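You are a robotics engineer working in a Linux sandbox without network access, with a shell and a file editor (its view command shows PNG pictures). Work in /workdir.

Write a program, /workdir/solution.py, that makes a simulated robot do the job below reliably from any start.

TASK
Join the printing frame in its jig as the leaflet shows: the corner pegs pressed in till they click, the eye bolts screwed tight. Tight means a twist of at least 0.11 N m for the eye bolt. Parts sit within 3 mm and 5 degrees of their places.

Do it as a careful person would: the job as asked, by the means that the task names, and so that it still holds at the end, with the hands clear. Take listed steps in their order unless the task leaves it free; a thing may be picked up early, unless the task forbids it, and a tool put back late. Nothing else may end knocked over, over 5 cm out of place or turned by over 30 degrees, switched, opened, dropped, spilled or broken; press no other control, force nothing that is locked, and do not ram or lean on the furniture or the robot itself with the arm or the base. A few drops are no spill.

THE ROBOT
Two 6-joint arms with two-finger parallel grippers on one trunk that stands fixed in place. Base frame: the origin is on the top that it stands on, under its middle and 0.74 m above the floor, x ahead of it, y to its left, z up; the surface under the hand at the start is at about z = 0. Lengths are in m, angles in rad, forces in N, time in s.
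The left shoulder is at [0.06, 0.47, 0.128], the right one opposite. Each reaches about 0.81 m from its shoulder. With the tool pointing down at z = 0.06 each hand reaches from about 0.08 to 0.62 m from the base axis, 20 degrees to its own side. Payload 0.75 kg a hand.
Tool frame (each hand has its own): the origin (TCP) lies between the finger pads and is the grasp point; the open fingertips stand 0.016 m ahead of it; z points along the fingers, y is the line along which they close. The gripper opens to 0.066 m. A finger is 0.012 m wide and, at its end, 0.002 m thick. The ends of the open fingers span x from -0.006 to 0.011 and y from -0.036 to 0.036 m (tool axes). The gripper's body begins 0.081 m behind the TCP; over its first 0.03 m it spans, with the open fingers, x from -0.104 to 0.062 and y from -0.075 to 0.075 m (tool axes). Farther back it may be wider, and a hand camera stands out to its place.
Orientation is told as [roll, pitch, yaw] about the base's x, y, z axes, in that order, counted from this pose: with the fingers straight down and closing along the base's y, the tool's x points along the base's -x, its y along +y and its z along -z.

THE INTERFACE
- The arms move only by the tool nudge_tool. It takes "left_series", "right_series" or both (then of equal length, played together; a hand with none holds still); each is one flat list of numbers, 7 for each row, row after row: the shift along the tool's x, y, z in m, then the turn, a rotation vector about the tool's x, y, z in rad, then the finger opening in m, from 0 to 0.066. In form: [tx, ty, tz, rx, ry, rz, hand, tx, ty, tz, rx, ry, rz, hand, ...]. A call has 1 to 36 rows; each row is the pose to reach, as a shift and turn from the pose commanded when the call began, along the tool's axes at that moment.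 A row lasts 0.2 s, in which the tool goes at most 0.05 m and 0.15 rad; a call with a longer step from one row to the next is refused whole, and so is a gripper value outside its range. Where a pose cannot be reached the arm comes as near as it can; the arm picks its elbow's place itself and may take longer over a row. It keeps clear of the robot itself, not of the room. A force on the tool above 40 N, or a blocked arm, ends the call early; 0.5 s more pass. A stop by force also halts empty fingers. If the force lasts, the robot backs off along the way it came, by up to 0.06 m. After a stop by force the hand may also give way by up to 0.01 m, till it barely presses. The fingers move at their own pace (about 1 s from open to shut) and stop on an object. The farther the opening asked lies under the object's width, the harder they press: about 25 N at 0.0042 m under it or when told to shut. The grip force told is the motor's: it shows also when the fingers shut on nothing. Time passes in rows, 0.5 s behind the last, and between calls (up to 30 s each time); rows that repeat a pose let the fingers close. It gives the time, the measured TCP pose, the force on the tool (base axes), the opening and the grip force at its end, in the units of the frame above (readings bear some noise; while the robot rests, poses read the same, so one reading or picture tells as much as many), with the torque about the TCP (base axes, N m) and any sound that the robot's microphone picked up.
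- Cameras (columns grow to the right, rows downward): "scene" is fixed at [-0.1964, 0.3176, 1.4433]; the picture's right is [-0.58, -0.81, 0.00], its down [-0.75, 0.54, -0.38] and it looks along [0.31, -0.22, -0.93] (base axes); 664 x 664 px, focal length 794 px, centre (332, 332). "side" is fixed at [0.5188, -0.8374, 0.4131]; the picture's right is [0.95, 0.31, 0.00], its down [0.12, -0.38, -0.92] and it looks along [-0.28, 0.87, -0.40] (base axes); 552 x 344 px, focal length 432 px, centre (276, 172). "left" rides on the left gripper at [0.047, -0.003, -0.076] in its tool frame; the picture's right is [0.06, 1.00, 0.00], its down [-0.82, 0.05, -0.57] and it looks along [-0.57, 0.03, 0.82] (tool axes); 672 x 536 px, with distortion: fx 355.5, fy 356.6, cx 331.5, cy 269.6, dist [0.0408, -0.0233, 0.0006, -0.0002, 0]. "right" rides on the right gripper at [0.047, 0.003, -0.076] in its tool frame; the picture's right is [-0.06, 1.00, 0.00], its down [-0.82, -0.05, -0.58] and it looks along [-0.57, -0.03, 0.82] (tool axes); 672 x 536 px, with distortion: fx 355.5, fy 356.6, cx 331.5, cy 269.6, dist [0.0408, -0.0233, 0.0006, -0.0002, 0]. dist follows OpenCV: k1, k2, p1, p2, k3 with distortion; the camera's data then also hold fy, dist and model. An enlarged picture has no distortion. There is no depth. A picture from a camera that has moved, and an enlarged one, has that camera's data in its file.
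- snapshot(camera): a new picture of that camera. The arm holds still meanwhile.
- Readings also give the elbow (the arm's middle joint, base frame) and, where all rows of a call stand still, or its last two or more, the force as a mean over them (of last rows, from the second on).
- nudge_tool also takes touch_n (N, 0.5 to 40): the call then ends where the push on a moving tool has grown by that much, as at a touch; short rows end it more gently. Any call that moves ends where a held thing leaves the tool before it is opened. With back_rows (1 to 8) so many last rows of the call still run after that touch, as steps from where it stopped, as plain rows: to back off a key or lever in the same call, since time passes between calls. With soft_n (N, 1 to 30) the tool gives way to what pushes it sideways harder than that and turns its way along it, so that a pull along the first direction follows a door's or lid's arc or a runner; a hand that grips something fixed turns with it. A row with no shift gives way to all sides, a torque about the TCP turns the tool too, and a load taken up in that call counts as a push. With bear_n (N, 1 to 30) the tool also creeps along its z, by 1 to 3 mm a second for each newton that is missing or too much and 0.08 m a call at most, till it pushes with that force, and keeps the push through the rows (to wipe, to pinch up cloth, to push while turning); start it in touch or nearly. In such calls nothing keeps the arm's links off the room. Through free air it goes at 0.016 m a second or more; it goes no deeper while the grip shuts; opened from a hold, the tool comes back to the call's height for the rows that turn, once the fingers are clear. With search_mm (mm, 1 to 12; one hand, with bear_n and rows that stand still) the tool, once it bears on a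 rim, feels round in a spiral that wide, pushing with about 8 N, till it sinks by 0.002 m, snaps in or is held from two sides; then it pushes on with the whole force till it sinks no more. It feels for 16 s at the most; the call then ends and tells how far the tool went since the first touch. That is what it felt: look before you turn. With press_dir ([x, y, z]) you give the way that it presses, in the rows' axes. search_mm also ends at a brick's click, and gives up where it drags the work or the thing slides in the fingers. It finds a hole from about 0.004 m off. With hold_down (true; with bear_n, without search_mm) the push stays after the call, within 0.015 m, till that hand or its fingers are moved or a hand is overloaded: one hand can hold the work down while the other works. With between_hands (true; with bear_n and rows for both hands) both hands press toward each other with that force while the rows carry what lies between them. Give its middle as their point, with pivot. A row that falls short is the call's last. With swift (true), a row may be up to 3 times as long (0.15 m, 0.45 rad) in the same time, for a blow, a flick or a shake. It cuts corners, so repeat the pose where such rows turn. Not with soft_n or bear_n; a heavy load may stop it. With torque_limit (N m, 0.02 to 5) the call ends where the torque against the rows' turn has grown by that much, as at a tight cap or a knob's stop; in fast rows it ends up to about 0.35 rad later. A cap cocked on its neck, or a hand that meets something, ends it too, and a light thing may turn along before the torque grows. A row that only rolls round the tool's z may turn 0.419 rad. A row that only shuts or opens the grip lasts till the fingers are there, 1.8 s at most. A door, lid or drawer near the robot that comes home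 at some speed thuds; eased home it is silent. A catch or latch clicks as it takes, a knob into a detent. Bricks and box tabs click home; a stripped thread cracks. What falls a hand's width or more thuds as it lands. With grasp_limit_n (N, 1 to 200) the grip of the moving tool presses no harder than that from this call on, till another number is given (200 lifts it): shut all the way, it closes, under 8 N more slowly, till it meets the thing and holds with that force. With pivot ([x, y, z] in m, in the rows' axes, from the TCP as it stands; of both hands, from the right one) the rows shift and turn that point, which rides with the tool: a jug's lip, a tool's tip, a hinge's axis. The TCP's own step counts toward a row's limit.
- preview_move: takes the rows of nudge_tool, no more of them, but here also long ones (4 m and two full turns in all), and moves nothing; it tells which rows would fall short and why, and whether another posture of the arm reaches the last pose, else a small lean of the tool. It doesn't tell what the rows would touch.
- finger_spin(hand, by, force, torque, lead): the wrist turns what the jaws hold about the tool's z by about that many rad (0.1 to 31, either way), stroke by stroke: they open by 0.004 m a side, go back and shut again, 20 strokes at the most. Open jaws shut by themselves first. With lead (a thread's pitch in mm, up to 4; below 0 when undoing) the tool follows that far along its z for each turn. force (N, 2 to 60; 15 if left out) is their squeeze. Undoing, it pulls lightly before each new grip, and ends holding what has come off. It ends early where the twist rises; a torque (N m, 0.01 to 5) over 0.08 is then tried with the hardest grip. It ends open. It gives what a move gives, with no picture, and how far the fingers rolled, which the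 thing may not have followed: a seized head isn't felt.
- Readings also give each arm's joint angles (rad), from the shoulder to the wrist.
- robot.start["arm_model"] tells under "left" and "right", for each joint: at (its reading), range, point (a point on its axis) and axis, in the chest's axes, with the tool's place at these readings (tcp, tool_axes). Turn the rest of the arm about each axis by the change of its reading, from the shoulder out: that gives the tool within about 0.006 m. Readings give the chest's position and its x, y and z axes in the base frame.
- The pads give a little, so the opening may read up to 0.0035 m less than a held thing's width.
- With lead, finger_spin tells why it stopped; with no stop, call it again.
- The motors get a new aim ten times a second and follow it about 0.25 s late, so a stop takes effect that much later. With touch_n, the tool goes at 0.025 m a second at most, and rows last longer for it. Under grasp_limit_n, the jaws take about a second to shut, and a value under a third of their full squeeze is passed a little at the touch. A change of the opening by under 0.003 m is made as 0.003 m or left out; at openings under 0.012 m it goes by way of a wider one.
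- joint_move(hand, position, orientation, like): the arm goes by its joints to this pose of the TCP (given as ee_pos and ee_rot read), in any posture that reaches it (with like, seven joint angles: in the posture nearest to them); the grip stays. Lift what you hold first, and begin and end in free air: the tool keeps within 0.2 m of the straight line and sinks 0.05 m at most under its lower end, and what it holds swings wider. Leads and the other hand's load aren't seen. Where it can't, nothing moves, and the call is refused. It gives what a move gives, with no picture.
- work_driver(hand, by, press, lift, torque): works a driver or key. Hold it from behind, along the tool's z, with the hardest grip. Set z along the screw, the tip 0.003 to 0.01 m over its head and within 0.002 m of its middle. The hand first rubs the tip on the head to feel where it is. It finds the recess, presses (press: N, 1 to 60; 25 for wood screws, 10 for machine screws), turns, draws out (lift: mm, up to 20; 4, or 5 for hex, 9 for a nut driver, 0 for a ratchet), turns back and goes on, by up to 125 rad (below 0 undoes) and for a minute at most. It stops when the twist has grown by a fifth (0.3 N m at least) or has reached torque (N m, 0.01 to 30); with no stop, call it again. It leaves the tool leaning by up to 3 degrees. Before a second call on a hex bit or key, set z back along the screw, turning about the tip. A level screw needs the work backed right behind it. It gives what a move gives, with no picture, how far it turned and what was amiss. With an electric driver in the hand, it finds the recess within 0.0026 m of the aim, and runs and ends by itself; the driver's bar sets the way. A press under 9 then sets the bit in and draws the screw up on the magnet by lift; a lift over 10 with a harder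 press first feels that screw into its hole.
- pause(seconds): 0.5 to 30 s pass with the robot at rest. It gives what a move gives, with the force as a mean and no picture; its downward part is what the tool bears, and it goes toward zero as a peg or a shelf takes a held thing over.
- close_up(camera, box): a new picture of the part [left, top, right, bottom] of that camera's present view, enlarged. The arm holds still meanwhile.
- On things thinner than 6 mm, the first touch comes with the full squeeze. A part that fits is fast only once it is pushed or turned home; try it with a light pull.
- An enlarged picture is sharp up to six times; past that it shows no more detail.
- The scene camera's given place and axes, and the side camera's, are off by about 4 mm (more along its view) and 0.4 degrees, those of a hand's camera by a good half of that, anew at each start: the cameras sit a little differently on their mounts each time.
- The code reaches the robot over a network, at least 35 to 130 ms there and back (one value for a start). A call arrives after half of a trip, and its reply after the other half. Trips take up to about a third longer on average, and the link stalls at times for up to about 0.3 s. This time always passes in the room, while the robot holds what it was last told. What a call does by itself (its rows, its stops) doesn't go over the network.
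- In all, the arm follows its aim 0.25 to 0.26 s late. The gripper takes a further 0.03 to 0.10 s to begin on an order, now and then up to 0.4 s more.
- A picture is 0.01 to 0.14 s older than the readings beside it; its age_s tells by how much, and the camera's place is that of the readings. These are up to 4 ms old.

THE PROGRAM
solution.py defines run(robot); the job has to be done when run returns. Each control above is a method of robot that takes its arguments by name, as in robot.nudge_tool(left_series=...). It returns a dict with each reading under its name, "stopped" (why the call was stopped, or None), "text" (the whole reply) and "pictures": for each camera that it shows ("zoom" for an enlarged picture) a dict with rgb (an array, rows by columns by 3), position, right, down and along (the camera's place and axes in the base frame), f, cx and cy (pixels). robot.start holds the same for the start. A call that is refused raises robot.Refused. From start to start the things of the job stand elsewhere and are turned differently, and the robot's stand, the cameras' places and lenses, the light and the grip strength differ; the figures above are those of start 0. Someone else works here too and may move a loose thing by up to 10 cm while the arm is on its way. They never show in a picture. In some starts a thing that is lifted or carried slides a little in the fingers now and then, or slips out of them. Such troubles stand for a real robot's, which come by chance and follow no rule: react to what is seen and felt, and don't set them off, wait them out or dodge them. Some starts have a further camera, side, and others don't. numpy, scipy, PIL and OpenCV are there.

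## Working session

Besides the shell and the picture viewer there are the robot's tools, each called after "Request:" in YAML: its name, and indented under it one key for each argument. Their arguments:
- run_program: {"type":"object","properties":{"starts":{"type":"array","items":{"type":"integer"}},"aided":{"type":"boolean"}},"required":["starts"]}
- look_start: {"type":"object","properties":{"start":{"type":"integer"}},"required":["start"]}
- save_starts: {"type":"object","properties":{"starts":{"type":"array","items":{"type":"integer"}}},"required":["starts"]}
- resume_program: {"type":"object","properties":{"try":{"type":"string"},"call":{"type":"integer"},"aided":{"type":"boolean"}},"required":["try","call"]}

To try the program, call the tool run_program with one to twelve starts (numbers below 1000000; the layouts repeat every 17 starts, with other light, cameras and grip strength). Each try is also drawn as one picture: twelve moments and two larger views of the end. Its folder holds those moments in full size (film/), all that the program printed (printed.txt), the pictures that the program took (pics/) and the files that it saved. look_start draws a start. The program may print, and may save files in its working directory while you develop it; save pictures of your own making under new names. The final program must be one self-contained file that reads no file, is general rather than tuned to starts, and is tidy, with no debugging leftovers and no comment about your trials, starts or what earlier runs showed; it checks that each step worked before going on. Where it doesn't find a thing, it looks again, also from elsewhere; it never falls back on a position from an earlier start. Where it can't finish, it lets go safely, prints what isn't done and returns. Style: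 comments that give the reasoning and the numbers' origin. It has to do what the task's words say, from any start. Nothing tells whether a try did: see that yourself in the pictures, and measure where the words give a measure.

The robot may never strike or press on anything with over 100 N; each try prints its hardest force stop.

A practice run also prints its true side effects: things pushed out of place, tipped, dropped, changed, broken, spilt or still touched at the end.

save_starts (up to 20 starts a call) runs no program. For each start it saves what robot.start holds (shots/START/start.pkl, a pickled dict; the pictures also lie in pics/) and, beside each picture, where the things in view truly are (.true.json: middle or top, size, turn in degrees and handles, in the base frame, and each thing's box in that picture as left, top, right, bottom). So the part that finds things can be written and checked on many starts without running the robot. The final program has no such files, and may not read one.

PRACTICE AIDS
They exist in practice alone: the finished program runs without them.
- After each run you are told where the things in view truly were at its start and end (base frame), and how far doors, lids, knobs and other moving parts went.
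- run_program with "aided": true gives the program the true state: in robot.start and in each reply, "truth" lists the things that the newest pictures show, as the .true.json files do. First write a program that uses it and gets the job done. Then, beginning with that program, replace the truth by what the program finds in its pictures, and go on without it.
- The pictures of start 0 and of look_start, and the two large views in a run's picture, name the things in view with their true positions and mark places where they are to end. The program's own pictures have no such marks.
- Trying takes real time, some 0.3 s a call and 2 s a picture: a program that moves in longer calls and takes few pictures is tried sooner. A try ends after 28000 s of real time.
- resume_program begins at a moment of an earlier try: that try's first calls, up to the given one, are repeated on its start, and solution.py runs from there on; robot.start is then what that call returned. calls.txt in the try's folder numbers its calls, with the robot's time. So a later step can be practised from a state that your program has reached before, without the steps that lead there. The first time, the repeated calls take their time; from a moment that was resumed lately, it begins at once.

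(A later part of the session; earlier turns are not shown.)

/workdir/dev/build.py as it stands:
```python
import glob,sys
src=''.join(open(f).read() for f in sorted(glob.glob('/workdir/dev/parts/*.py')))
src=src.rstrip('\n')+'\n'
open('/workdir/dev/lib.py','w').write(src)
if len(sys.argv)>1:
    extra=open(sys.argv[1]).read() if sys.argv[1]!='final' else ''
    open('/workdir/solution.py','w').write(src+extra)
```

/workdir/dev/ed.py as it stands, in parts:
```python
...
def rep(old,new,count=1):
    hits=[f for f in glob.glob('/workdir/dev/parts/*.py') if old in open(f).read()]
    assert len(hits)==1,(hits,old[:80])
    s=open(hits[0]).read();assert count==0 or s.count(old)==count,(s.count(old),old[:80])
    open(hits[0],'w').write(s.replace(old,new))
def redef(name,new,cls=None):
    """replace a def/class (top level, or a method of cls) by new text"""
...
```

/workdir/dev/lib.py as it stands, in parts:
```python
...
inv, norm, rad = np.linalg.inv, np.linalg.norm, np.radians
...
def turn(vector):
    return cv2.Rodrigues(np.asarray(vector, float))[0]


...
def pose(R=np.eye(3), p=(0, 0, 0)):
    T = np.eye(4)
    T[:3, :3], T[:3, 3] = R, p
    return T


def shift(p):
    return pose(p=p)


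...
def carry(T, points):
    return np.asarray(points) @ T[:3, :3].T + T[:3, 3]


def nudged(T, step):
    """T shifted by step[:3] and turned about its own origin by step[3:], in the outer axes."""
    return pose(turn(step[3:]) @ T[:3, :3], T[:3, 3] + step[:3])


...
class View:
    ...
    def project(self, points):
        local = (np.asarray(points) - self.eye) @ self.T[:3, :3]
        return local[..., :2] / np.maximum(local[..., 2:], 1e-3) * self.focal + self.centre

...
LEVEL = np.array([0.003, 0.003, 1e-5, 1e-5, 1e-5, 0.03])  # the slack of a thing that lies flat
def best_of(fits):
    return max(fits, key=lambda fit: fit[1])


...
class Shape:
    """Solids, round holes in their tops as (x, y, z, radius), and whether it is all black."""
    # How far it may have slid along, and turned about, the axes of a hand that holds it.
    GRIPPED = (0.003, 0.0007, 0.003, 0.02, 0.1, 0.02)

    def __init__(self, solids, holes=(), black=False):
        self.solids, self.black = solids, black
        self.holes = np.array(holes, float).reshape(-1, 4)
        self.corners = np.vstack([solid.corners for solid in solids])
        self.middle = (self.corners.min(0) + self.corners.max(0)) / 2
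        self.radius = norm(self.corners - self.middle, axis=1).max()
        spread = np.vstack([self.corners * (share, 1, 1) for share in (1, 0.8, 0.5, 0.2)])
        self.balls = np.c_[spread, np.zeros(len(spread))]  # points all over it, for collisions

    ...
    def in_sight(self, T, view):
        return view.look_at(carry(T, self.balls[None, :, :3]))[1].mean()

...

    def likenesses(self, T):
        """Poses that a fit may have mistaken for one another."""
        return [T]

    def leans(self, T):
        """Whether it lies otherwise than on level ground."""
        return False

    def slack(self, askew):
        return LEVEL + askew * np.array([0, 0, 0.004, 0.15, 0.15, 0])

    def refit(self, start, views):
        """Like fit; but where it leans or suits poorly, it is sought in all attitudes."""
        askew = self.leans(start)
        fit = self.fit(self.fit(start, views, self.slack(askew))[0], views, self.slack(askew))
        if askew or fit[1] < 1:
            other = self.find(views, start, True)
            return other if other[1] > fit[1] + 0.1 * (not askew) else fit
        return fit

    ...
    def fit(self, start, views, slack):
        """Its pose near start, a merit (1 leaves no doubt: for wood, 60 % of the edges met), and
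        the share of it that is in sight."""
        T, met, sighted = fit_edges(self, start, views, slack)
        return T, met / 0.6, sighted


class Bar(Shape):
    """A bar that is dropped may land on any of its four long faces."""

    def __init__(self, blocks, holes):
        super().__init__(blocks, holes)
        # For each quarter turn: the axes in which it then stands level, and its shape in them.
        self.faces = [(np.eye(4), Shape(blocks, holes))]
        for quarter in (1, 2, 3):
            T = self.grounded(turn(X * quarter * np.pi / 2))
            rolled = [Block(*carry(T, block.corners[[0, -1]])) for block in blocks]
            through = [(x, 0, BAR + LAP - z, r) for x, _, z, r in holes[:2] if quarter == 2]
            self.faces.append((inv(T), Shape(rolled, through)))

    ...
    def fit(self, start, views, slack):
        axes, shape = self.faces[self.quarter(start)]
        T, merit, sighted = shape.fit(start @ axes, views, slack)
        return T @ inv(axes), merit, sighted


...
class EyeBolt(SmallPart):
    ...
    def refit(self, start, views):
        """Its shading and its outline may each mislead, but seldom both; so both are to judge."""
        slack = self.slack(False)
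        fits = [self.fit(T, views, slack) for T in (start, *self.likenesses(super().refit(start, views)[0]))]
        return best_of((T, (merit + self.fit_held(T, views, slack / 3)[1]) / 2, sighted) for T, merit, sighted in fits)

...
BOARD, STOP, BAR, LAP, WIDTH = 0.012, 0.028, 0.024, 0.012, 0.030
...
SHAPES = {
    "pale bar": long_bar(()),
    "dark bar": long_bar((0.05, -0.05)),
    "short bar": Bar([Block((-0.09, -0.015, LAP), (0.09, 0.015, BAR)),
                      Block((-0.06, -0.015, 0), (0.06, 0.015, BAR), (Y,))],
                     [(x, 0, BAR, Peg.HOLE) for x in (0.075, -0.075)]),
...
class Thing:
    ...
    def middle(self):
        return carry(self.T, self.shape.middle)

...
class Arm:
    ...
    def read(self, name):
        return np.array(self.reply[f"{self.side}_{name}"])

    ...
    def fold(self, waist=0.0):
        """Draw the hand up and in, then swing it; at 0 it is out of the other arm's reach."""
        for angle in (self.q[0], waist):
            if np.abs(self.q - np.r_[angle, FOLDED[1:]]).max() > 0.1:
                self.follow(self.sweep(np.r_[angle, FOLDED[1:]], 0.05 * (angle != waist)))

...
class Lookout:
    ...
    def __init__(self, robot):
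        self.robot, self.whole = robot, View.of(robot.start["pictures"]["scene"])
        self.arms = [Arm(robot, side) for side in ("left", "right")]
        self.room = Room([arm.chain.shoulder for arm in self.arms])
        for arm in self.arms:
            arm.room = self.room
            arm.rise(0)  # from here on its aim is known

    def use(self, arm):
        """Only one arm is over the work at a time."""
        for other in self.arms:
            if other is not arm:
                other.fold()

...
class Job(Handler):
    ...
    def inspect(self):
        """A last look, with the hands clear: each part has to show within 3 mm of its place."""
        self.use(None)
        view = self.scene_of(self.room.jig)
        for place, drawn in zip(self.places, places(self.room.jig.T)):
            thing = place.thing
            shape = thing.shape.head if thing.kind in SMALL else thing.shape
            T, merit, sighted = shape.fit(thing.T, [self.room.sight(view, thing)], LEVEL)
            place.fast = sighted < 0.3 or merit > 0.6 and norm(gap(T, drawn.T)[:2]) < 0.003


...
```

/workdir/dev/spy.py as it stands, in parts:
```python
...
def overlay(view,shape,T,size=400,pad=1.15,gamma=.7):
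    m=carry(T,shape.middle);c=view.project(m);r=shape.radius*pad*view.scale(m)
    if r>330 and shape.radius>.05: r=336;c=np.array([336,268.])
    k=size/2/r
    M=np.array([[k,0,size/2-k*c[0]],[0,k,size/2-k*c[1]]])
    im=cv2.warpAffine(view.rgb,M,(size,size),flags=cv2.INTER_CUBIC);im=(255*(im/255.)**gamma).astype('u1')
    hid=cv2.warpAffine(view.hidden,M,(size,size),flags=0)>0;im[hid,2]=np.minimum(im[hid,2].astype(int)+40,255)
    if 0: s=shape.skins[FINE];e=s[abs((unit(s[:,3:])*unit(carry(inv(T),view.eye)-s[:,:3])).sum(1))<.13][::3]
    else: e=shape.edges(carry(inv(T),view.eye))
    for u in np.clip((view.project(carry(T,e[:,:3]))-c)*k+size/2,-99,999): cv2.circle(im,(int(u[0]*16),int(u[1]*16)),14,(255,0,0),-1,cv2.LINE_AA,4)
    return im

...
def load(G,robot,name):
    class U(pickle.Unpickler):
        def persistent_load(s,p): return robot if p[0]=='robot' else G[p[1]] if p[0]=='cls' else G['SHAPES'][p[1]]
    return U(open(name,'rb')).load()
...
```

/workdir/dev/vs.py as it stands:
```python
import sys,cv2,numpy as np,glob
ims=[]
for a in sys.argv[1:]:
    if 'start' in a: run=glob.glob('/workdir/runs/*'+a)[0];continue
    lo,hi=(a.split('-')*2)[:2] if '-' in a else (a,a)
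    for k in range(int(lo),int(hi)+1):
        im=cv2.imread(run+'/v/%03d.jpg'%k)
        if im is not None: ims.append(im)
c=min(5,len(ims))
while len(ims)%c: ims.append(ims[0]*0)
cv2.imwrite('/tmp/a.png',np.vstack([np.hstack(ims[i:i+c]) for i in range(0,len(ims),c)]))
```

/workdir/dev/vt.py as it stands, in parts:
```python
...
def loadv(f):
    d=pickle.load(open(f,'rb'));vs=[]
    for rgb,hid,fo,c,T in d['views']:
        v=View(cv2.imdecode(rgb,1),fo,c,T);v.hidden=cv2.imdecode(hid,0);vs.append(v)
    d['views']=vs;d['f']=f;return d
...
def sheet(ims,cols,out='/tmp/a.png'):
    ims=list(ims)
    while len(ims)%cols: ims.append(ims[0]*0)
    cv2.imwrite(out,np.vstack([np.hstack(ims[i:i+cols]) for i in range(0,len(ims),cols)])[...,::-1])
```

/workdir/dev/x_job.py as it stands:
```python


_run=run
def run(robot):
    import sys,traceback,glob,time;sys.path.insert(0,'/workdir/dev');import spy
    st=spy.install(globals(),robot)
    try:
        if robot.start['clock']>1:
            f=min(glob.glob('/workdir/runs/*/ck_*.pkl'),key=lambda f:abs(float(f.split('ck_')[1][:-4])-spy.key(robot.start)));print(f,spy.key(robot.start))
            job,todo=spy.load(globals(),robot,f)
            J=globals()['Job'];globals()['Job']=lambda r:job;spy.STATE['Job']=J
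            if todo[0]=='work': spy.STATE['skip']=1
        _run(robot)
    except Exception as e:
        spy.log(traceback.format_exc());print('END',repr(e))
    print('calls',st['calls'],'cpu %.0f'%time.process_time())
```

```bash
cd /workdir/dev; cat parts/e_find.py; cat vt.py ck.py ed.py
```

```text
# ---------------------------------------------------------------- finding things in a plan view

SMALL = ("peg", "bolt")
STOCK = {"peg holder": 1, "dark bar": 1, "pale bar": 1, "short bar": 2, "bolt holder": 1,
         "peg": 4, "bolt": 2}


class Thing:
    def __init__(self, kind, T, merit=1.0):
        self.kind, self.T, self.shape = kind, T, SHAPES[kind]
        self.merit = merit  # how well its shape suited the pictures
        self.views = []  # pictures of it since it last moved
        self.mounted = False  # whether it is in its place in the frame

    @property
    def middle(self):
        return carry(self.T, self.shape.middle)

    @property
    def askew(self):
        return self.shape.leans(self.T)

    @property
    def points(self):
        return carry(self.T, self.shape.balls[:, :3])

    def distance(self, points):
        return self.shape.distance(carry(inv(self.T), points))

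    def overlaps(self, other):
        return (norm(self.middle - other.middle) < 0.012
                or (other.distance(self.points) < 0.002).mean() > 0.3)

    def bodies(self):
        return [carry(self.T, solid.corners) for solid in self.shape.solids]


class Tones:
    """A plan view's pixels sorted by colour against the green bench, which takes out the cast.

    In natural logarithms, wood is 0.5 to 0.8 warmer (red over blue) and 0.3 to 0.55 redder (red
    over green) than the bench; grey things are 0.1 to 0.2 redder; shadows keep the bench's hue.
    """

    def __init__(self, plan):
        self.plan, self.cell = plan, plan.eye[2] / plan.focal
        seen = plan.hidden == 0
        r, g, b = np.moveaxis(np.log(blur(plan.rgb.astype(np.float32), 1.2) + 6), -1, 0)
        light, red, warm = (r + g + b) / 3, r - g, r - b
        sparse = [a[::5, ::5][seen[::5, ::5]] for a in (light, red, warm)]
        bench = sparse[1] < np.percentile(sparse[1], 8) + 0.12
        self.light, self.red, self.warm = (a - np.median(s[bench])
                                           for a, s in zip((light, red, warm), sparse))
        self.wood = seen & (self.warm > 0.33) & (self.red > 0.17)
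        self.green = seen & (np.abs(self.red) < 0.08) & (np.abs(self.warm) < 0.2)
        self.white = seen & (self.light > 0.1) & (self.red > 0.1) & (self.warm < 0.33)

    def pixels(self, length):
        return max(1, int(round(length / self.cell)))

    def blobs(self, mask, least, most):
        """Middles and masks' labels of the blobs whose area (m^2) is in that range."""
        _, labels, stats, middles = cv2.connectedComponentsWithStats(mask.astype(np.uint8))
        area = stats[:, cv2.CC_STAT_AREA] * self.cell ** 2
        keep = [i for i in np.argsort(-area) if i and least < area[i] < most]
        return middles[keep], keep, labels

    def rings(self, field, inner, outer, order):
        """How well a field of directions (times order) points outward in a ring round each pixel."""
        n = self.pixels(outer) + 1
        spot = ground_grid((-n, -n), (n + 1, n + 1), 1) @ (1, 1j, 0) * self.cell
        band = (abs(spot) > inner) & (abs(spot) < outer)
        ring = band * np.exp(1j * order * np.angle(spot)) / band.sum()
        return sum(cv2.filter2D(part(field), -1, part(ring)) for part in (np.real, np.imag))

    def peaks(self, score, least, apart):
        highest = cv2.dilate(score, np.ones((self.pixels(apart),) * 2, np.uint8))
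        rows, columns = np.nonzero((score > least) & (score >= highest))
        return np.c_[columns, rows][np.argsort(-score[rows, columns])]


def match_stencil(plan, field, z, stencil):
    """The level pose at which stencil(points), at height z, best covers a field over the plan's
    pixels, and the share of it that is then met."""
    cell, best = 0.003, (None, -np.inf)
    grid, spots = ground_grid((-0.2, -0.9), (0.9, 0.9), cell, z), ground_grid((-0.2, -0.2), (0.2, 0.2), cell, z)
    field = cv2.remap(blur(field.astype(np.float32), 2), plan.project(grid).astype(np.float32), None, cv2.INTER_LINEAR)
    for yaw in rad(np.arange(-180, 0, 2)):  # this half turn keeps a thing's y away from the robot
        weights = stencil(spots @ turn(Z * yaw)).astype(np.float32)
        _, value, _, (u, v) = cv2.minMaxLoc(cv2.matchTemplate(field, weights, cv2.TM_CCORR))
        best = best_of([best, (flat(*(grid[v, u] - spots[0, 0]), yaw), value / (weights > 0).sum())])
    return best


def find_jig(tones):
    """Match a stencil of the board, with its green stops and a bare rim, to the wood."""
    shape = SHAPES["jig"]

    def stencil(points):
        board = shape.solids[0].distance(points - 0.001 * Z)
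        return np.where((board < 0) & (shape.distance(points + 0.008 * Z) > 0), 1, -2 * (board < 0.009))

    T, share = match_stencil(tones.plan, tones.wood, BOARD, stencil)
    T, met, _ = fit_edges(shape, T, [tones.plan], LEVEL * 2, (0.006, 0.004, 0.002, 0.0012, 0.001))
    if share > 0.5 and met > 0.35:
        return Thing("jig", T)


def find_leaflet(tones):
    """The big white card, by its lower edge, which stands on the bench. It slopes at 54 degrees."""
    _, keep, labels = tones.blobs(grow(tones.white, tones.pixels(0.003)), 0.02, 0.4)
    for label in keep:
        hull = cv2.convexHull(cv2.findNonZero((labels == label).astype(np.uint8)))
        corners = tones.plan.on_plane(cv2.approxPolyDP(hull, tones.pixels(0.008), True)[:, 0], 0)
        sides = [(a, b) for a, b in zip(corners, np.roll(corners, 1, 0))
                 if 0.2 < norm(a - b) < 0.5 and abs(unit(a - b)[1]) > 0.9]
        if sides and corners[:, 0].min() > 0.3:  # the pale floor lies nearer than that
            a, b = sorted(min(sides, key=lambda side: side[0][0] + side[1][0]), key=lambda p: p[1])
            return Thing("leaflet", flat(*(a + b) / 2, heading(a - b)) @ pose(turn(X * rad(54))))


def find_holes(tones):
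    """Pixels where the picture gets lighter outward all round a hole's rim, with wood beyond."""
    slope = cv2.Sobel(tones.light, -1, 1, 0) + 1j * cv2.Sobel(tones.light, -1, 0, 1)
    score = tones.rings(slope / (np.abs(slope) + 0.3), 0.003, 0.006, 1)
    score *= tones.rings(tones.wood.astype(np.complex64), 0.008, 0.011, 0) > 0.6
    return tones.peaks(score, 0.3, 0.016)


def find_wood(tones, floor, kinds):
    """Bars and holders: two holes at the right distance suggest one, its edges must confirm it."""
    plan, holes, found = tones.plan, find_holes(tones), []
    for kind in kinds:
        shape = SHAPES[kind]
        half, height = shape.holes[0, [0, 2]]
        top = np.outer(np.linspace(-0.8, 0.8, 30), X * half) + Z * shape.corners[:, 2].max()
        top = np.vstack([top + 0.01 * Y, top - 0.01 * Y])
        for pair in ((a, b) for i, a in enumerate(holes) for b in holes[:i]):
            a, b = plan.on_plane(pair, height)
            z = floor((a + b) / 2)
            a, b = plan.on_plane(pair, height + z)
            if abs(norm(a - b) - 2 * half) > 0.005:
                continue
            T = flat(*((a + b) / 2)[:2], z, heading(a - b))
            at = plan.project(carry(T, top)).T[::-1]
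            if (ndimage.map_coordinates(tones.wood, at, order=0).mean() < 0.85
                    or any(t.distance(carry(T, top)).min() < 0.002 for t in found)):
                continue
            # The further holes tell the dark bar from the pale one, the holder from a short bar.
            inside, beside = (ndimage.map_coordinates(
                tones.light, plan.project(carry(T, shape.holes[:, :3] + step)).T[::-1], order=0)
                for step in (0, 0.01 * X))
            if (beside - inside)[2:].min(initial=1) < 0.25:
                continue
            T, met, _ = fit_edges(shape, T, [plan], LEVEL)
            if met > 0.63:
                found.append(Thing(kind, T, met / 0.6))
    return found


def small_spots(tones, seen):
    """Pixels where a bolt may be (narrow white glints) and where a peg may be (a dark grey spot),
    the likeliest first. Bolts score 0.1 and more, pegs 0.65; few spots of paint come near that."""
    light = 128 + 60 * tones.light
    narrow, broad = ((light - median(light, seen, tones.pixels(width))) / 18 for width in (0.012, 0.05))
    grey = seen & (tones.red > 0.03) & (np.abs(tones.warm - 0.08) < 0.22)
    glints = blur(np.clip(np.minimum(narrow, broad + 0.3) - 0.3, 0, 1) * grey, tones.pixels(0.008))
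    dark = blur(np.clip(-broad, 0, 1) * grey, tones.pixels(0.006))
    # A bolt's eye, a ring of edges, tells better where its head is.
    eyes = tones.rings(edge_field(tones.plan.rgb, ~seen), 0.0075, 0.015, 2) * (glints > 0.04)
    return {"bolt": tones.peaks(glints + np.maximum(eyes - 0.23, 0), 0.07, 0.03),
            "peg": tones.peaks(dark - glints, 0.42, 0.03)}


from lib import *
import lib,sys,glob,pickle,time,spy
spy.__dict__.update({k:v for k,v in lib.__dict__.items() if not k.startswith('__')})
from spy import overlay
np.set_printoptions(suppress=True,precision=2,linewidth=190)
def loadv(f):
    d=pickle.load(open(f,'rb'));vs=[]
    for rgb,hid,fo,c,T in d['views']:
        v=View(cv2.imdecode(rgb,1),fo,c,T);v.hidden=cv2.imdecode(hid,0);vs.append(v)
    d['views']=vs;d['f']=f;return d
def allv(pat,tag):
    for f in sorted(glob.glob('/workdir/runs/%s/v/*.pkl'%pat)):
        if tag in pickle.load(open(f,'rb'))['tag']: yield loadv(f)
def sheet(ims,cols,out='/tmp/a.png'):
    ims=list(ims)
    while len(ims)%cols: ims.append(ims[0]*0)
    cv2.imwrite(out,np.vstack([np.hstack(ims[i:i+cols]) for i in range(0,len(ims),cols)])[...,::-1])
import lib,spy,glob,sys,time,pickle
from lib import *
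np.set_printoptions(suppress=True,precision=2,linewidth=170)
class R:
    Refused=KeyError
    def preview_move(s,**k): return dict(text="")
def ck(run,key):
    return spy.load(vars(lib),R(),glob.glob(f'/workdir/runs/*{run}/ck_{key}*.pkl')[0])[0]
import glob,re
def rep(old,new,count=1):
    hits=[f for f in glob.glob('/workdir/dev/parts/*.py') if old in open(f).read()]
    assert len(hits)==1,(hits,old[:80])
    s=open(hits[0]).read();assert count==0 or s.count(old)==count,(s.count(old),old[:80])
    open(hits[0],'w').write(s.replace(old,new))
def redef(name,new,cls=None):
    """replace a def/class (top level, or a method of cls) by new text"""
    for f in glob.glob('/workdir/dev/parts/*.py'):
        s=open(f).read();start=0
        if cls:
            m=re.search(r'^class %s\b'%cls,s,re.M)
            if not m: continue
            start=m.start()
        ind='    ' if cls else ''
        m=re.compile(r'^(%s@\w+\n)?%s(def|class) %s\b'%(ind,ind,name),re.M).search(s,start)
        if not m: continue
        e=re.compile(r'\n+(?=^ {0,%d}[^ \n])|\n*\Z'%len(ind),re.M).search(s,m.end())
        new=new.strip('\n')
        open(f,'w').write(s[:m.start()]+new+s[e.start():] if new else s[:m.start()]+s[e.end():]);return
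    raise KeyError(name)
```

```bash
cd /workdir/dev; for s in 25 34; do echo == $s; grep -e SETBACK -e DROP -e 'examine dark' -e 'thing dark' -e took -e 'grip 0.0' ../runs/038_start$s/log.txt | grep -v -e '> 0.[0-9] ' | sed 's/  */ /g; s/ < work.*//; s/array//g' | cut -c1-140 | head -38; done; ./py vs.py 038_start25 1-15
```

```text
== 25
 examine dark bar [ 0.1 -0.1 -0. -0. -0. -0.4] merit 1.49/1.49 nv 2 n 4 v 1
 #55 grip 0.0 -> 29.2 33.2 moved [-0.2 0.2 -0.4 -0.1 -1. 0. ]
 took left 0.03 tilts 0.25 0.25 to [406. -0.1 12. ]
DROP dark bar [384.2 70.2 124.5]
#61 SETBACK a dark bar has slipped from the fingers @ call < send < grip < follow < travel < bring < lay_bar
 thing dark bar [325.7 121.4 32.8] 1.30 False (([329., 119., 28.]), ([ 3.3, -2.4, -4.8]), -80.0, 164)
 examine dark bar [ 1.4 -0.1 -2.2 -32.5 -46.8 -16.3] merit 1.33/0.69 nv 2 askew n 58 v 2
 examine dark bar [-0.2 0.9 0.2 4.1 -0.3 1.3] merit 1.04/0.71 nv 2 askew n 58 v 3
 #99 grip 0.0 -> 31.6 32.8 moved [ 0.8 -0.4 2. -4.9 -0.7 1. ]
#100 SETBACK the fingers missed a dark bar @ take < fetch < lay_bar
 thing dark bar [326.9 122.2 30.8] 1.04 False (([332., 119., 27.]), ([ 5.1, -3.2, -3.8]), -81.0, 166)
 examine dark bar [ 2.2 -0.4 3.4 64.4 -54.7 0.8] merit 0.94/0.70 nv 2 askew n 29 v 4
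 examine dark bar [ -1.1 1.7 5.6 -69.2 67.7 -19.7] merit 1.11/0.43 nv 3 askew n 58 v 5
 examine dark bar [ 2.5 -1.1 -8. 22.4 -113. 0.1] merit 0.94/0.91 nv 2 askew n 58 v 6
 examine dark bar [ 0.5 -1.2 5.9 -24.9 -61.2 -10.2] merit 0.91/0.62 nv 3 askew n 58 v 7
 examine dark bar [-0.1 0.7 -1.1 2.9 4.6 2.3] merit 1.06/0.55 nv 3 askew n 58 v 8
#159 SETBACK the fingers missed a dark bar @ take < fetch < lay_bar
 thing dark bar [344.2 120.3 25.6] 1.28 False (([350., 120., 24.]), ([ 5.8, -0.3, -1.6]), -82.0, 180)
 examine dark bar [ 0. 0. -0. -0. -0. -0.5] merit 1.31/1.31 nv 3 n 4 v 9
 #199 grip 0.0 -> 29.2 32.6 moved [ 0.1 -0.4 0.6 -2.9 -1.4 1. ]
 took left 0.030000000000000002 tilts 0.01 0.90 to [340.6 15.7 38.7]
DROP dark bar [338.1 135.8 104.9]
#204 SETBACK a dark bar has slipped from the fingers @ call < send < grip < follow < travel < lay_down < fetch < lay_bar < wo
 thing dark bar [344.8 206.6 11.7] 1.28 False (([348., 206., 12.]), ([ 3.2, -0.6, 0.3]), -175.0, 0)
 examine dark bar [-1.9 -0.2 0.2 -6.5 60.3 -3.6] merit 1.61/1.61 nv 3 n 31 v 10
 examine dark bar [-0. -0. 0. 0. -0. -0.] merit 1.59/1.59 nv 3 n 4 v 11
#251 SETBACK a dark bar had to be drawn into the open @ drag < take < fetch < lay_bar
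 thing dark bar [346.8 199.5 12. ] 1.51 False (([352., 199., 12.]), ([ 5.2, -0.5, 0. ]), -175.0, 0)
 examine dark bar [ 0. -0. -0. -0. -0. 0.3] merit 1.50/1.50 nv 2 n 4 v 12
 #287 grip 0.0 -> 29.2 33.3 moved [-0.1 -0.1 -0.4 0.1 -2. 0. ]
 took left 0.03 tilts 0.00 0.00 to [406. -0.1 12. ]
#290 SETBACK a dark bar has slipped from the fingers @ call < send < follow < follow < travel < bring < lay_bar
 thing dark bar [339.5 108.6 31.6] 1.48 False (([346., 108., 27.]), ([ 6.5, -0.6, -4.6]), -65.0, 90)
 examine dark bar [ 2.3 -1.1 -5. -25.3 -14.8 -9.5] merit 1.61/1.03 nv 3 askew n 58 v 13
 examine dark bar [ 0. 0. -0.3 -0.4 6. 0.7] merit 1.57/0.70 nv 3 n 58 v 14
 #333 grip 0.0 -> 23.2 33.2 moved [-0.1 -0.1 0.1 0.8 -1.7 -0.5]
 took left 0.023999999999999997 tilts 0.26 0.92 to [342.5 15.7 21.3]
DROP dark bar [353.9 19.4 85.6]
== 34
 examine dark bar [-0. 0.1 -0. -0. 0. 0.1] merit 1.65/1.65 nv 3 n 4 v 1
 #60 grip 0.0 -> 29.2 28.8 moved [-0. -0. 0. -0. 0. 2.]
 took left 0.03 tilts 0.00 0.00 to [359.5 99.2 12. ]
DROP dark bar [369.4 259.9 80.2]
#65 SETBACK a dark bar has slipped from the fingers @ call < send < grip < follow < travel < bring < lay_bar
 thing dark bar [343.5 290.9 22.1] 1.26 False (([342., 289., 28.]), ([-1.5, -1.9, 5.9]), 55.0, 155)
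 examine dark bar [-1.6 -2.2 5.4 4.3 18.1 -2.1] merit 1.58/0.57 nv 3 askew n 58 v 2
 examine dark bar [ 0. -0. -0. -0.4 -0.1 -0. ] merit 1.57/0.59 nv 3 askew n 58 v 3
 #105 grip 0.0 -> 29.2 29.0 moved [ 0.5 -0.3 -0. -0.9 -3. 0.4]
 took left 0.030000000000000002 tilts 0.43 0.90 to [356.6 360.6 26.7]
DROP dark bar [340.5 330.6 70.3]
#110 SETBACK a dark bar has slipped from the fingers @ call < send < grip < follow < travel < lay_down < fetch < lay_bar < wo
 thing dark bar [340.3 325.4 20. ] 1.33 False (([340., 325., 21.]), ([-0.3, -0.4, 1. ]), 105.0, 172)
 examine dark bar [-0.3 -0.6 1.2 -3.9 3.6 -1.7] merit 1.65/0.46 nv 3 askew n 58 v 4
 examine dark bar [ 0.1 0.2 -0.3 0.4 -0.7 0.1] merit 1.65/0.44 nv 3 askew n 58 v 5
 #148 grip 0.0 -> 29.2 28.9 moved [-0.6 0. -1.2 0.9 4.4 -2.3]
 took left 0.030000000000000002 tilts 0.13 0.90 to [356.6 360.6 26.7]
 examine dark bar [ 3.8 1.9 -0.4 247.8 -249. 7.3] merit 1.12/0.65 nv 2 askew n 29 v 6
#168 SETBACK a dark bar isn't where it was @ take < fetch < lay_bar
 examine dark bar [0. 0. 0. 0. 0. 0.] merit 1.12/0.71 nv 2 askew n 29 v 7
 thing dark bar [343.1 344.9 13.7] 1.33 False (([344., 346., 12.]), ([ 0.9, 1.1, -1.7]), 136.0, 180)
 examine dark bar [ 0. 0. -0. -0. 0. 0.1] merit 1.26/1.26 nv 3 n 4 v 8
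 #200 grip 0.0 -> 29.2 28.8 moved [-0. 0.4 -1.2 -0.8 -4.9 2.9]
 took left 0.030000000000000002 tilts 0.01 0.90 to [356.6 360.6 26.7]
DROP dark bar [330. 352.7 66.9]
#205 SETBACK a dark bar has slipped from the fingers @ call < send < grip < follow < travel < lay_down < fetch < lay_bar < wo
 thing dark bar [346.8 377.7 14.4] 1.50 False (([347., 377., 15.]), ([ 0.2, -0.7, 0.6]), 148.0, 90)
 examine dark bar [-0.1 -0.4 0.8 -7.8 -3.4 -4.2] merit 1.58/1.58 nv 3 n 31 v 9
 examine dark bar [ 0. 0. -0. 0. 0. -0.] merit 1.59/1.59 nv 3 n 4 v 10
 #249 grip 0.0 -> 23.1 28.5 moved [ 0.1 0.3 0.1 -0. 0. 2. ]
 took left 0.023999999999999997 tilts 0.02 0.90 to [333.7 360.4 9.3]
DROP dark bar [330.8 378.7 59.6]
#254 SETBACK a dark bar has slipped from the fingers @ call < send < grip < follow < travel < lay_down < fetch < lay_bar < wo
 thing dark bar [329.6 379.1 17.1] 1.50 False (([330., 380., 15.]), ([ 0.4, 0.9, -2.1]), 147.0, 90)
 examine dark bar [ 0.5 1.2 -2.2 3.4 14.2 7.8] merit 1.64/1.64 nv 3 n 31 v 11
 #289 grip 0.0 -> 23.1 28.7 moved [-0.3 0.1 -0.5 6. 0.7 5.9]
 took left 0.023999999999999997 tilts 0.01 0.90 to [311.9 381.2 9.3]
#305 SETBACK a dark bar isn't where it was @ lay_down < fetch < lay_bar
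```

View /tmp/a.png

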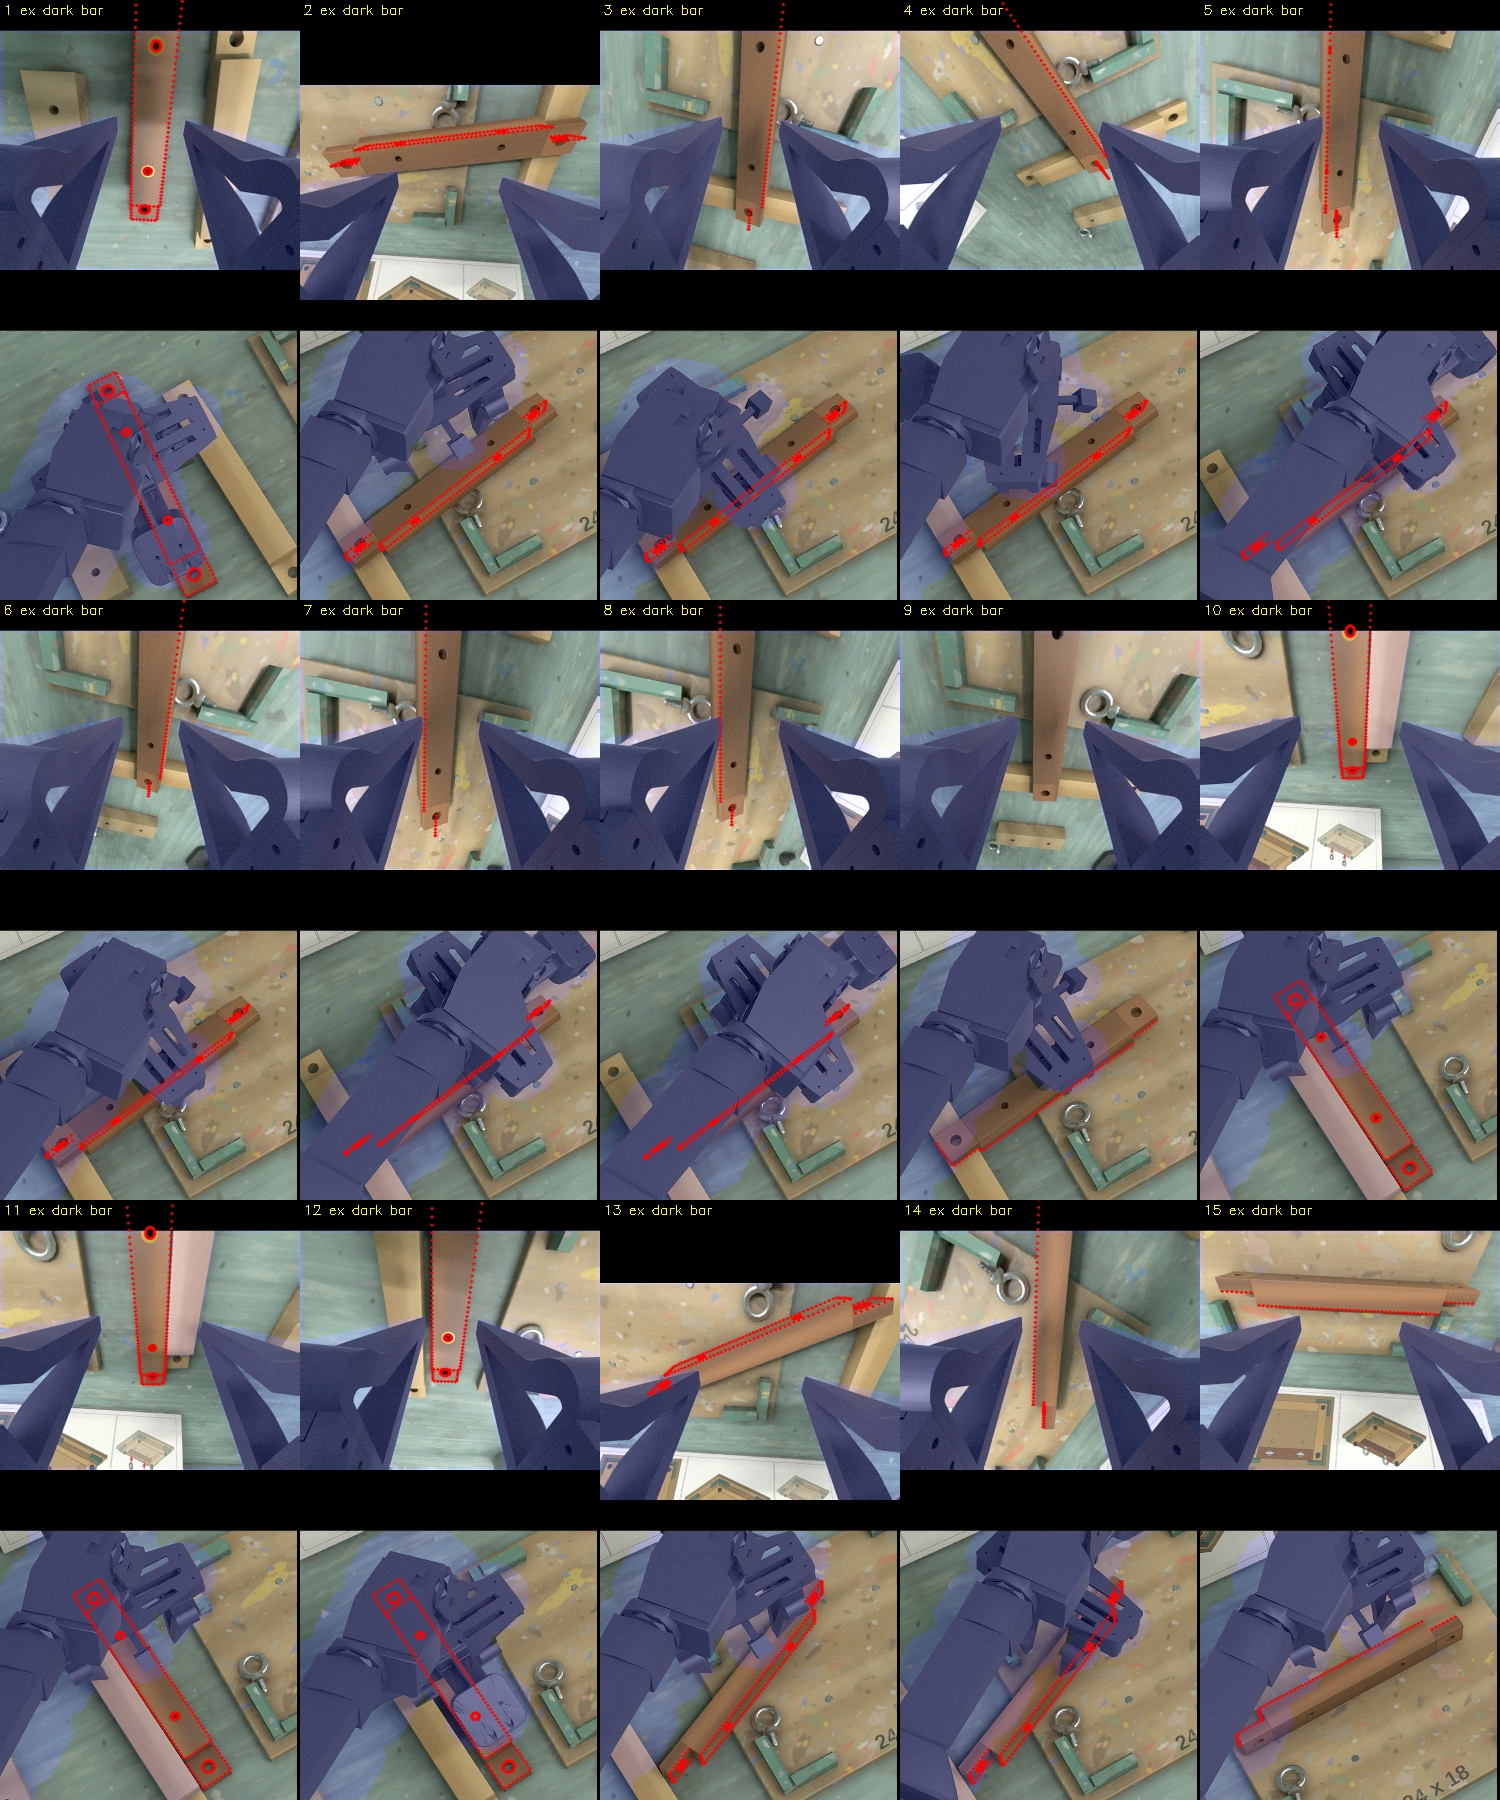

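```bash
cd /workdir/dev; cp -r parts ../data/parts_v4; cat > e_tmp.py <<'EOF'
from ed import *
rep('''for x, _, z, r in holes[:2] if quarter == 2]''','''for x, _, z, r in holes if quarter == 2]''')
rep('''            through = [(x, 0, BAR + LAP - z, r) for x, _, z, r in holes if quarter == 2]
''','''            through = [(x, 0, max(b.corners[:, 2].max() for b in rolled if abs(x - b.middle[0]) < b.half[0]), r)
                       for x, _, _, r in holes if quarter == 2]
''')
redef('find','''
    def likenesses(self, T):
        """Its long edges outvote its ends and holes, so a fit may be off along them."""
        return [T @ shift(X * along) for along in (0, 0.006, -0.006, 0.012, -0.012)]

    def find(self, views, near, askew):
        """The best fit from poses round near, with each of its faces up."""
        along, slack, fits = near[:3, 0], self.slack(askew), []
        for quarter in range(4):
            centred = near @ shift(self.middle) @ pose(turn(X * quarter * np.pi / 2))
            steps = [np.r_[Z * up, along * roll + np.cross(Z, along) * pitch] for up, roll, pitch
                     in itertools.product((0, 0.006, -0.006), (0, 0.3, -0.3), (0, 0.06, -0.06))]
            T = best_of(self.fit(nudged(centred, step) @ shift(-self.middle), views, slack) for step in steps)[0]
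            fits += [self.fit(start, views, slack) for start in self.likenesses(T)]
        return best_of(fits)
''','Bar')
rep('''        if askew or fit[1] < 1:''','''        if askew or fit[1] < self.SURE:''')
rep('''    GRIPPED = (0.003, 0.0007, 0.003, 0.02, 0.1, 0.02)
''','''    GRIPPED = (0.003, 0.0007, 0.003, 0.02, 0.1, 0.02)
    SURE = 1.0  # the merit from which no other attitude need be tried
''')
rep('''may land on any of its four long faces."""
''','''may land on any of its four long faces."""
    SURE = 1.42  # with the wrong face up, as many as 80 % of its edges may still be met
''')
rep('''        for arm in self.arms:
            arm.fold(2.7 * arm.inward)''','''        self.use(None)
        for arm in self.arms:
            arm.fold(2.7 * arm.inward)''')
EOF
./py e_tmp.py; ./py build.py x_job.py
python3 - <<'EOF'
s=open('/workdir/dev/spy.py').read()
s=s.replace("""    m=carry(T,shape.middle);c=view.project(m)""","""    if hasattr(shape,'faces'): a,shape=shape.faces[shape.quarter(T)];T=T@a
    m=carry(T,shape.middle);c=view.project(m)""")
open('/workdir/dev/spy.py','w').write(s)
EOF
cat > t_bar.py <<'EOF'
from vt import *
from multiprocessing import Pool
def f(fn):
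    d=loadv(fn);sh=SHAPES[d['tag'][3:]];t=time.time()
    vs=[v for v in d['views'] if sh.in_sight(d['T0'],v)>.2]
    if not vs: return fn,0,0,0,0,0,0,None
    T,m,_=sh.refit(d['T0'],vs);m0=sh.fit(d['T'],vs,LEVEL/10)[1]
    return fn,m0,m,sh.quarter(d['T']),sh.quarter(T),norm(carry(T,sh.middle)-carry(d['T'],sh.middle))*1e3,time.time()-t,T
fs=[f_ for f_ in sorted(glob.glob('/workdir/runs/03[358]*/v/*.pkl')) if (lambda t:t.startswith('ex') and 'bar' in t)(pickle.load(open(f_,'rb'))['tag'])]
R=Pool(8).map(f,fs)
print(len(R),np.percentile([r[2] for r in R],[0,5,10,25,50]),np.percentile([r[6] for r in R],[50,90,100]))
ims=[]
for r in R:
    if r[3]!=r[4] or r[5]>2 or r[2]<1.3:
        print(r[0][14:],'%.2f %.2f q %d %d moved %.1f'%r[1:6])
        if r[7] is not None:
            d=loadv(r[0]);im=np.vstack([overlay(v,SHAPES[d['tag'][3:]],r[7],220,1.2) for v in d['views']]);cv2.putText(im,r[0][14:-4],(3,14),0,.45,(255,255,0));ims.append(im)
sheet(ims[:32],8)
EOF
nproc; time ./py t_bar.py
```

```text
2
282 [0.56 1.46 1.5  1.55 1.6 ] [ 0.24  9.5  11.15]
033_start3/v/009.pkl 1.42 1.57 q 0 0 moved 3.7
033_start3/v/030.pkl 1.22 1.65 q 0 0 moved 2.7
035_start12/v/001.pkl 1.29 1.55 q 0 0 moved 2.5
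035_start4/v/018.pkl 0.11 0.56 q 0 -1 moved 8.7
035_start6/v/001.pkl 1.32 1.65 q 0 0 moved 2.3
038_start20/v/002.pkl 1.40 1.58 q 0 -2 moved 0.3
038_start20/v/003.pkl 1.18 1.61 q 0 -2 moved 0.4
038_start20/v/006.pkl 1.15 1.60 q 0 2 moved 0.1
038_start20/v/015.pkl 1.31 1.63 q 0 0 moved 11.1
038_start20/v/016.pkl 1.11 1.47 q 0 0 moved 10.9
038_start20/v/017.pkl 1.08 1.67 q 0 0 moved 11.6
038_start20/v/018.pkl 1.10 1.67 q 0 0 moved 10.6
038_start20/v/032.pkl 1.30 1.65 q 0 0 moved 12.8
038_start20/v/033.pkl 1.25 1.67 q 0 0 moved 11.3
038_start20/v/047.pkl 1.18 1.18 q 0 0 moved 12.1
038_start20/v/048.pkl 1.19 1.31 q 0 0 moved 14.1
038_start20/v/062.pkl 1.27 1.32 q 0 0 moved 11.7
038_start20/v/063.pkl 1.32 1.35 q 0 0 moved 9.1
038_start20/v/064.pkl 1.45 1.66 q 0 0 moved 3.0
038_start25/v/002.pkl 1.34 1.55 q 1 2 moved 4.5
038_start25/v/003.pkl 1.05 1.60 q 1 2 moved 5.1
038_start25/v/004.pkl 0.96 1.54 q 1 2 moved 8.0
038_start25/v/005.pkl 1.37 1.56 q 1 2 moved 13.3
038_start25/v/006.pkl 0.98 0.98 q 1 1 moved 11.7
038_start25/v/007.pkl 1.25 1.48 q 1 -1 moved 12.0
038_start25/v/008.pkl 1.37 1.48 q 1 -1 moved 8.8
038_start25/v/013.pkl 1.63 1.63 q 1 1 moved 2.2
038_start34/v/006.pkl 0.66 1.12 q 2 2 moved 0.0
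038_start34/v/007.pkl 0.43 0.85 q 2 -1 moved 15.7
038_start34/v/008.pkl 1.00 1.62 q -2 -2 moved 2.2
038_start34/v/012.pkl 0.42 1.00 q 0 -1 moved 6.2
038_start4/v/010.pkl 1.34 1.60 q 1 1 moved 2.8
038_start4/v/013.pkl 0.21 0.70 q 0 0 moved 2.9
038_start4/v/026.pkl 0.98 1.67 q 0 0 moved 6.0
real	1m21.148s
user	2m33.632s
sys	0m1.283s
```

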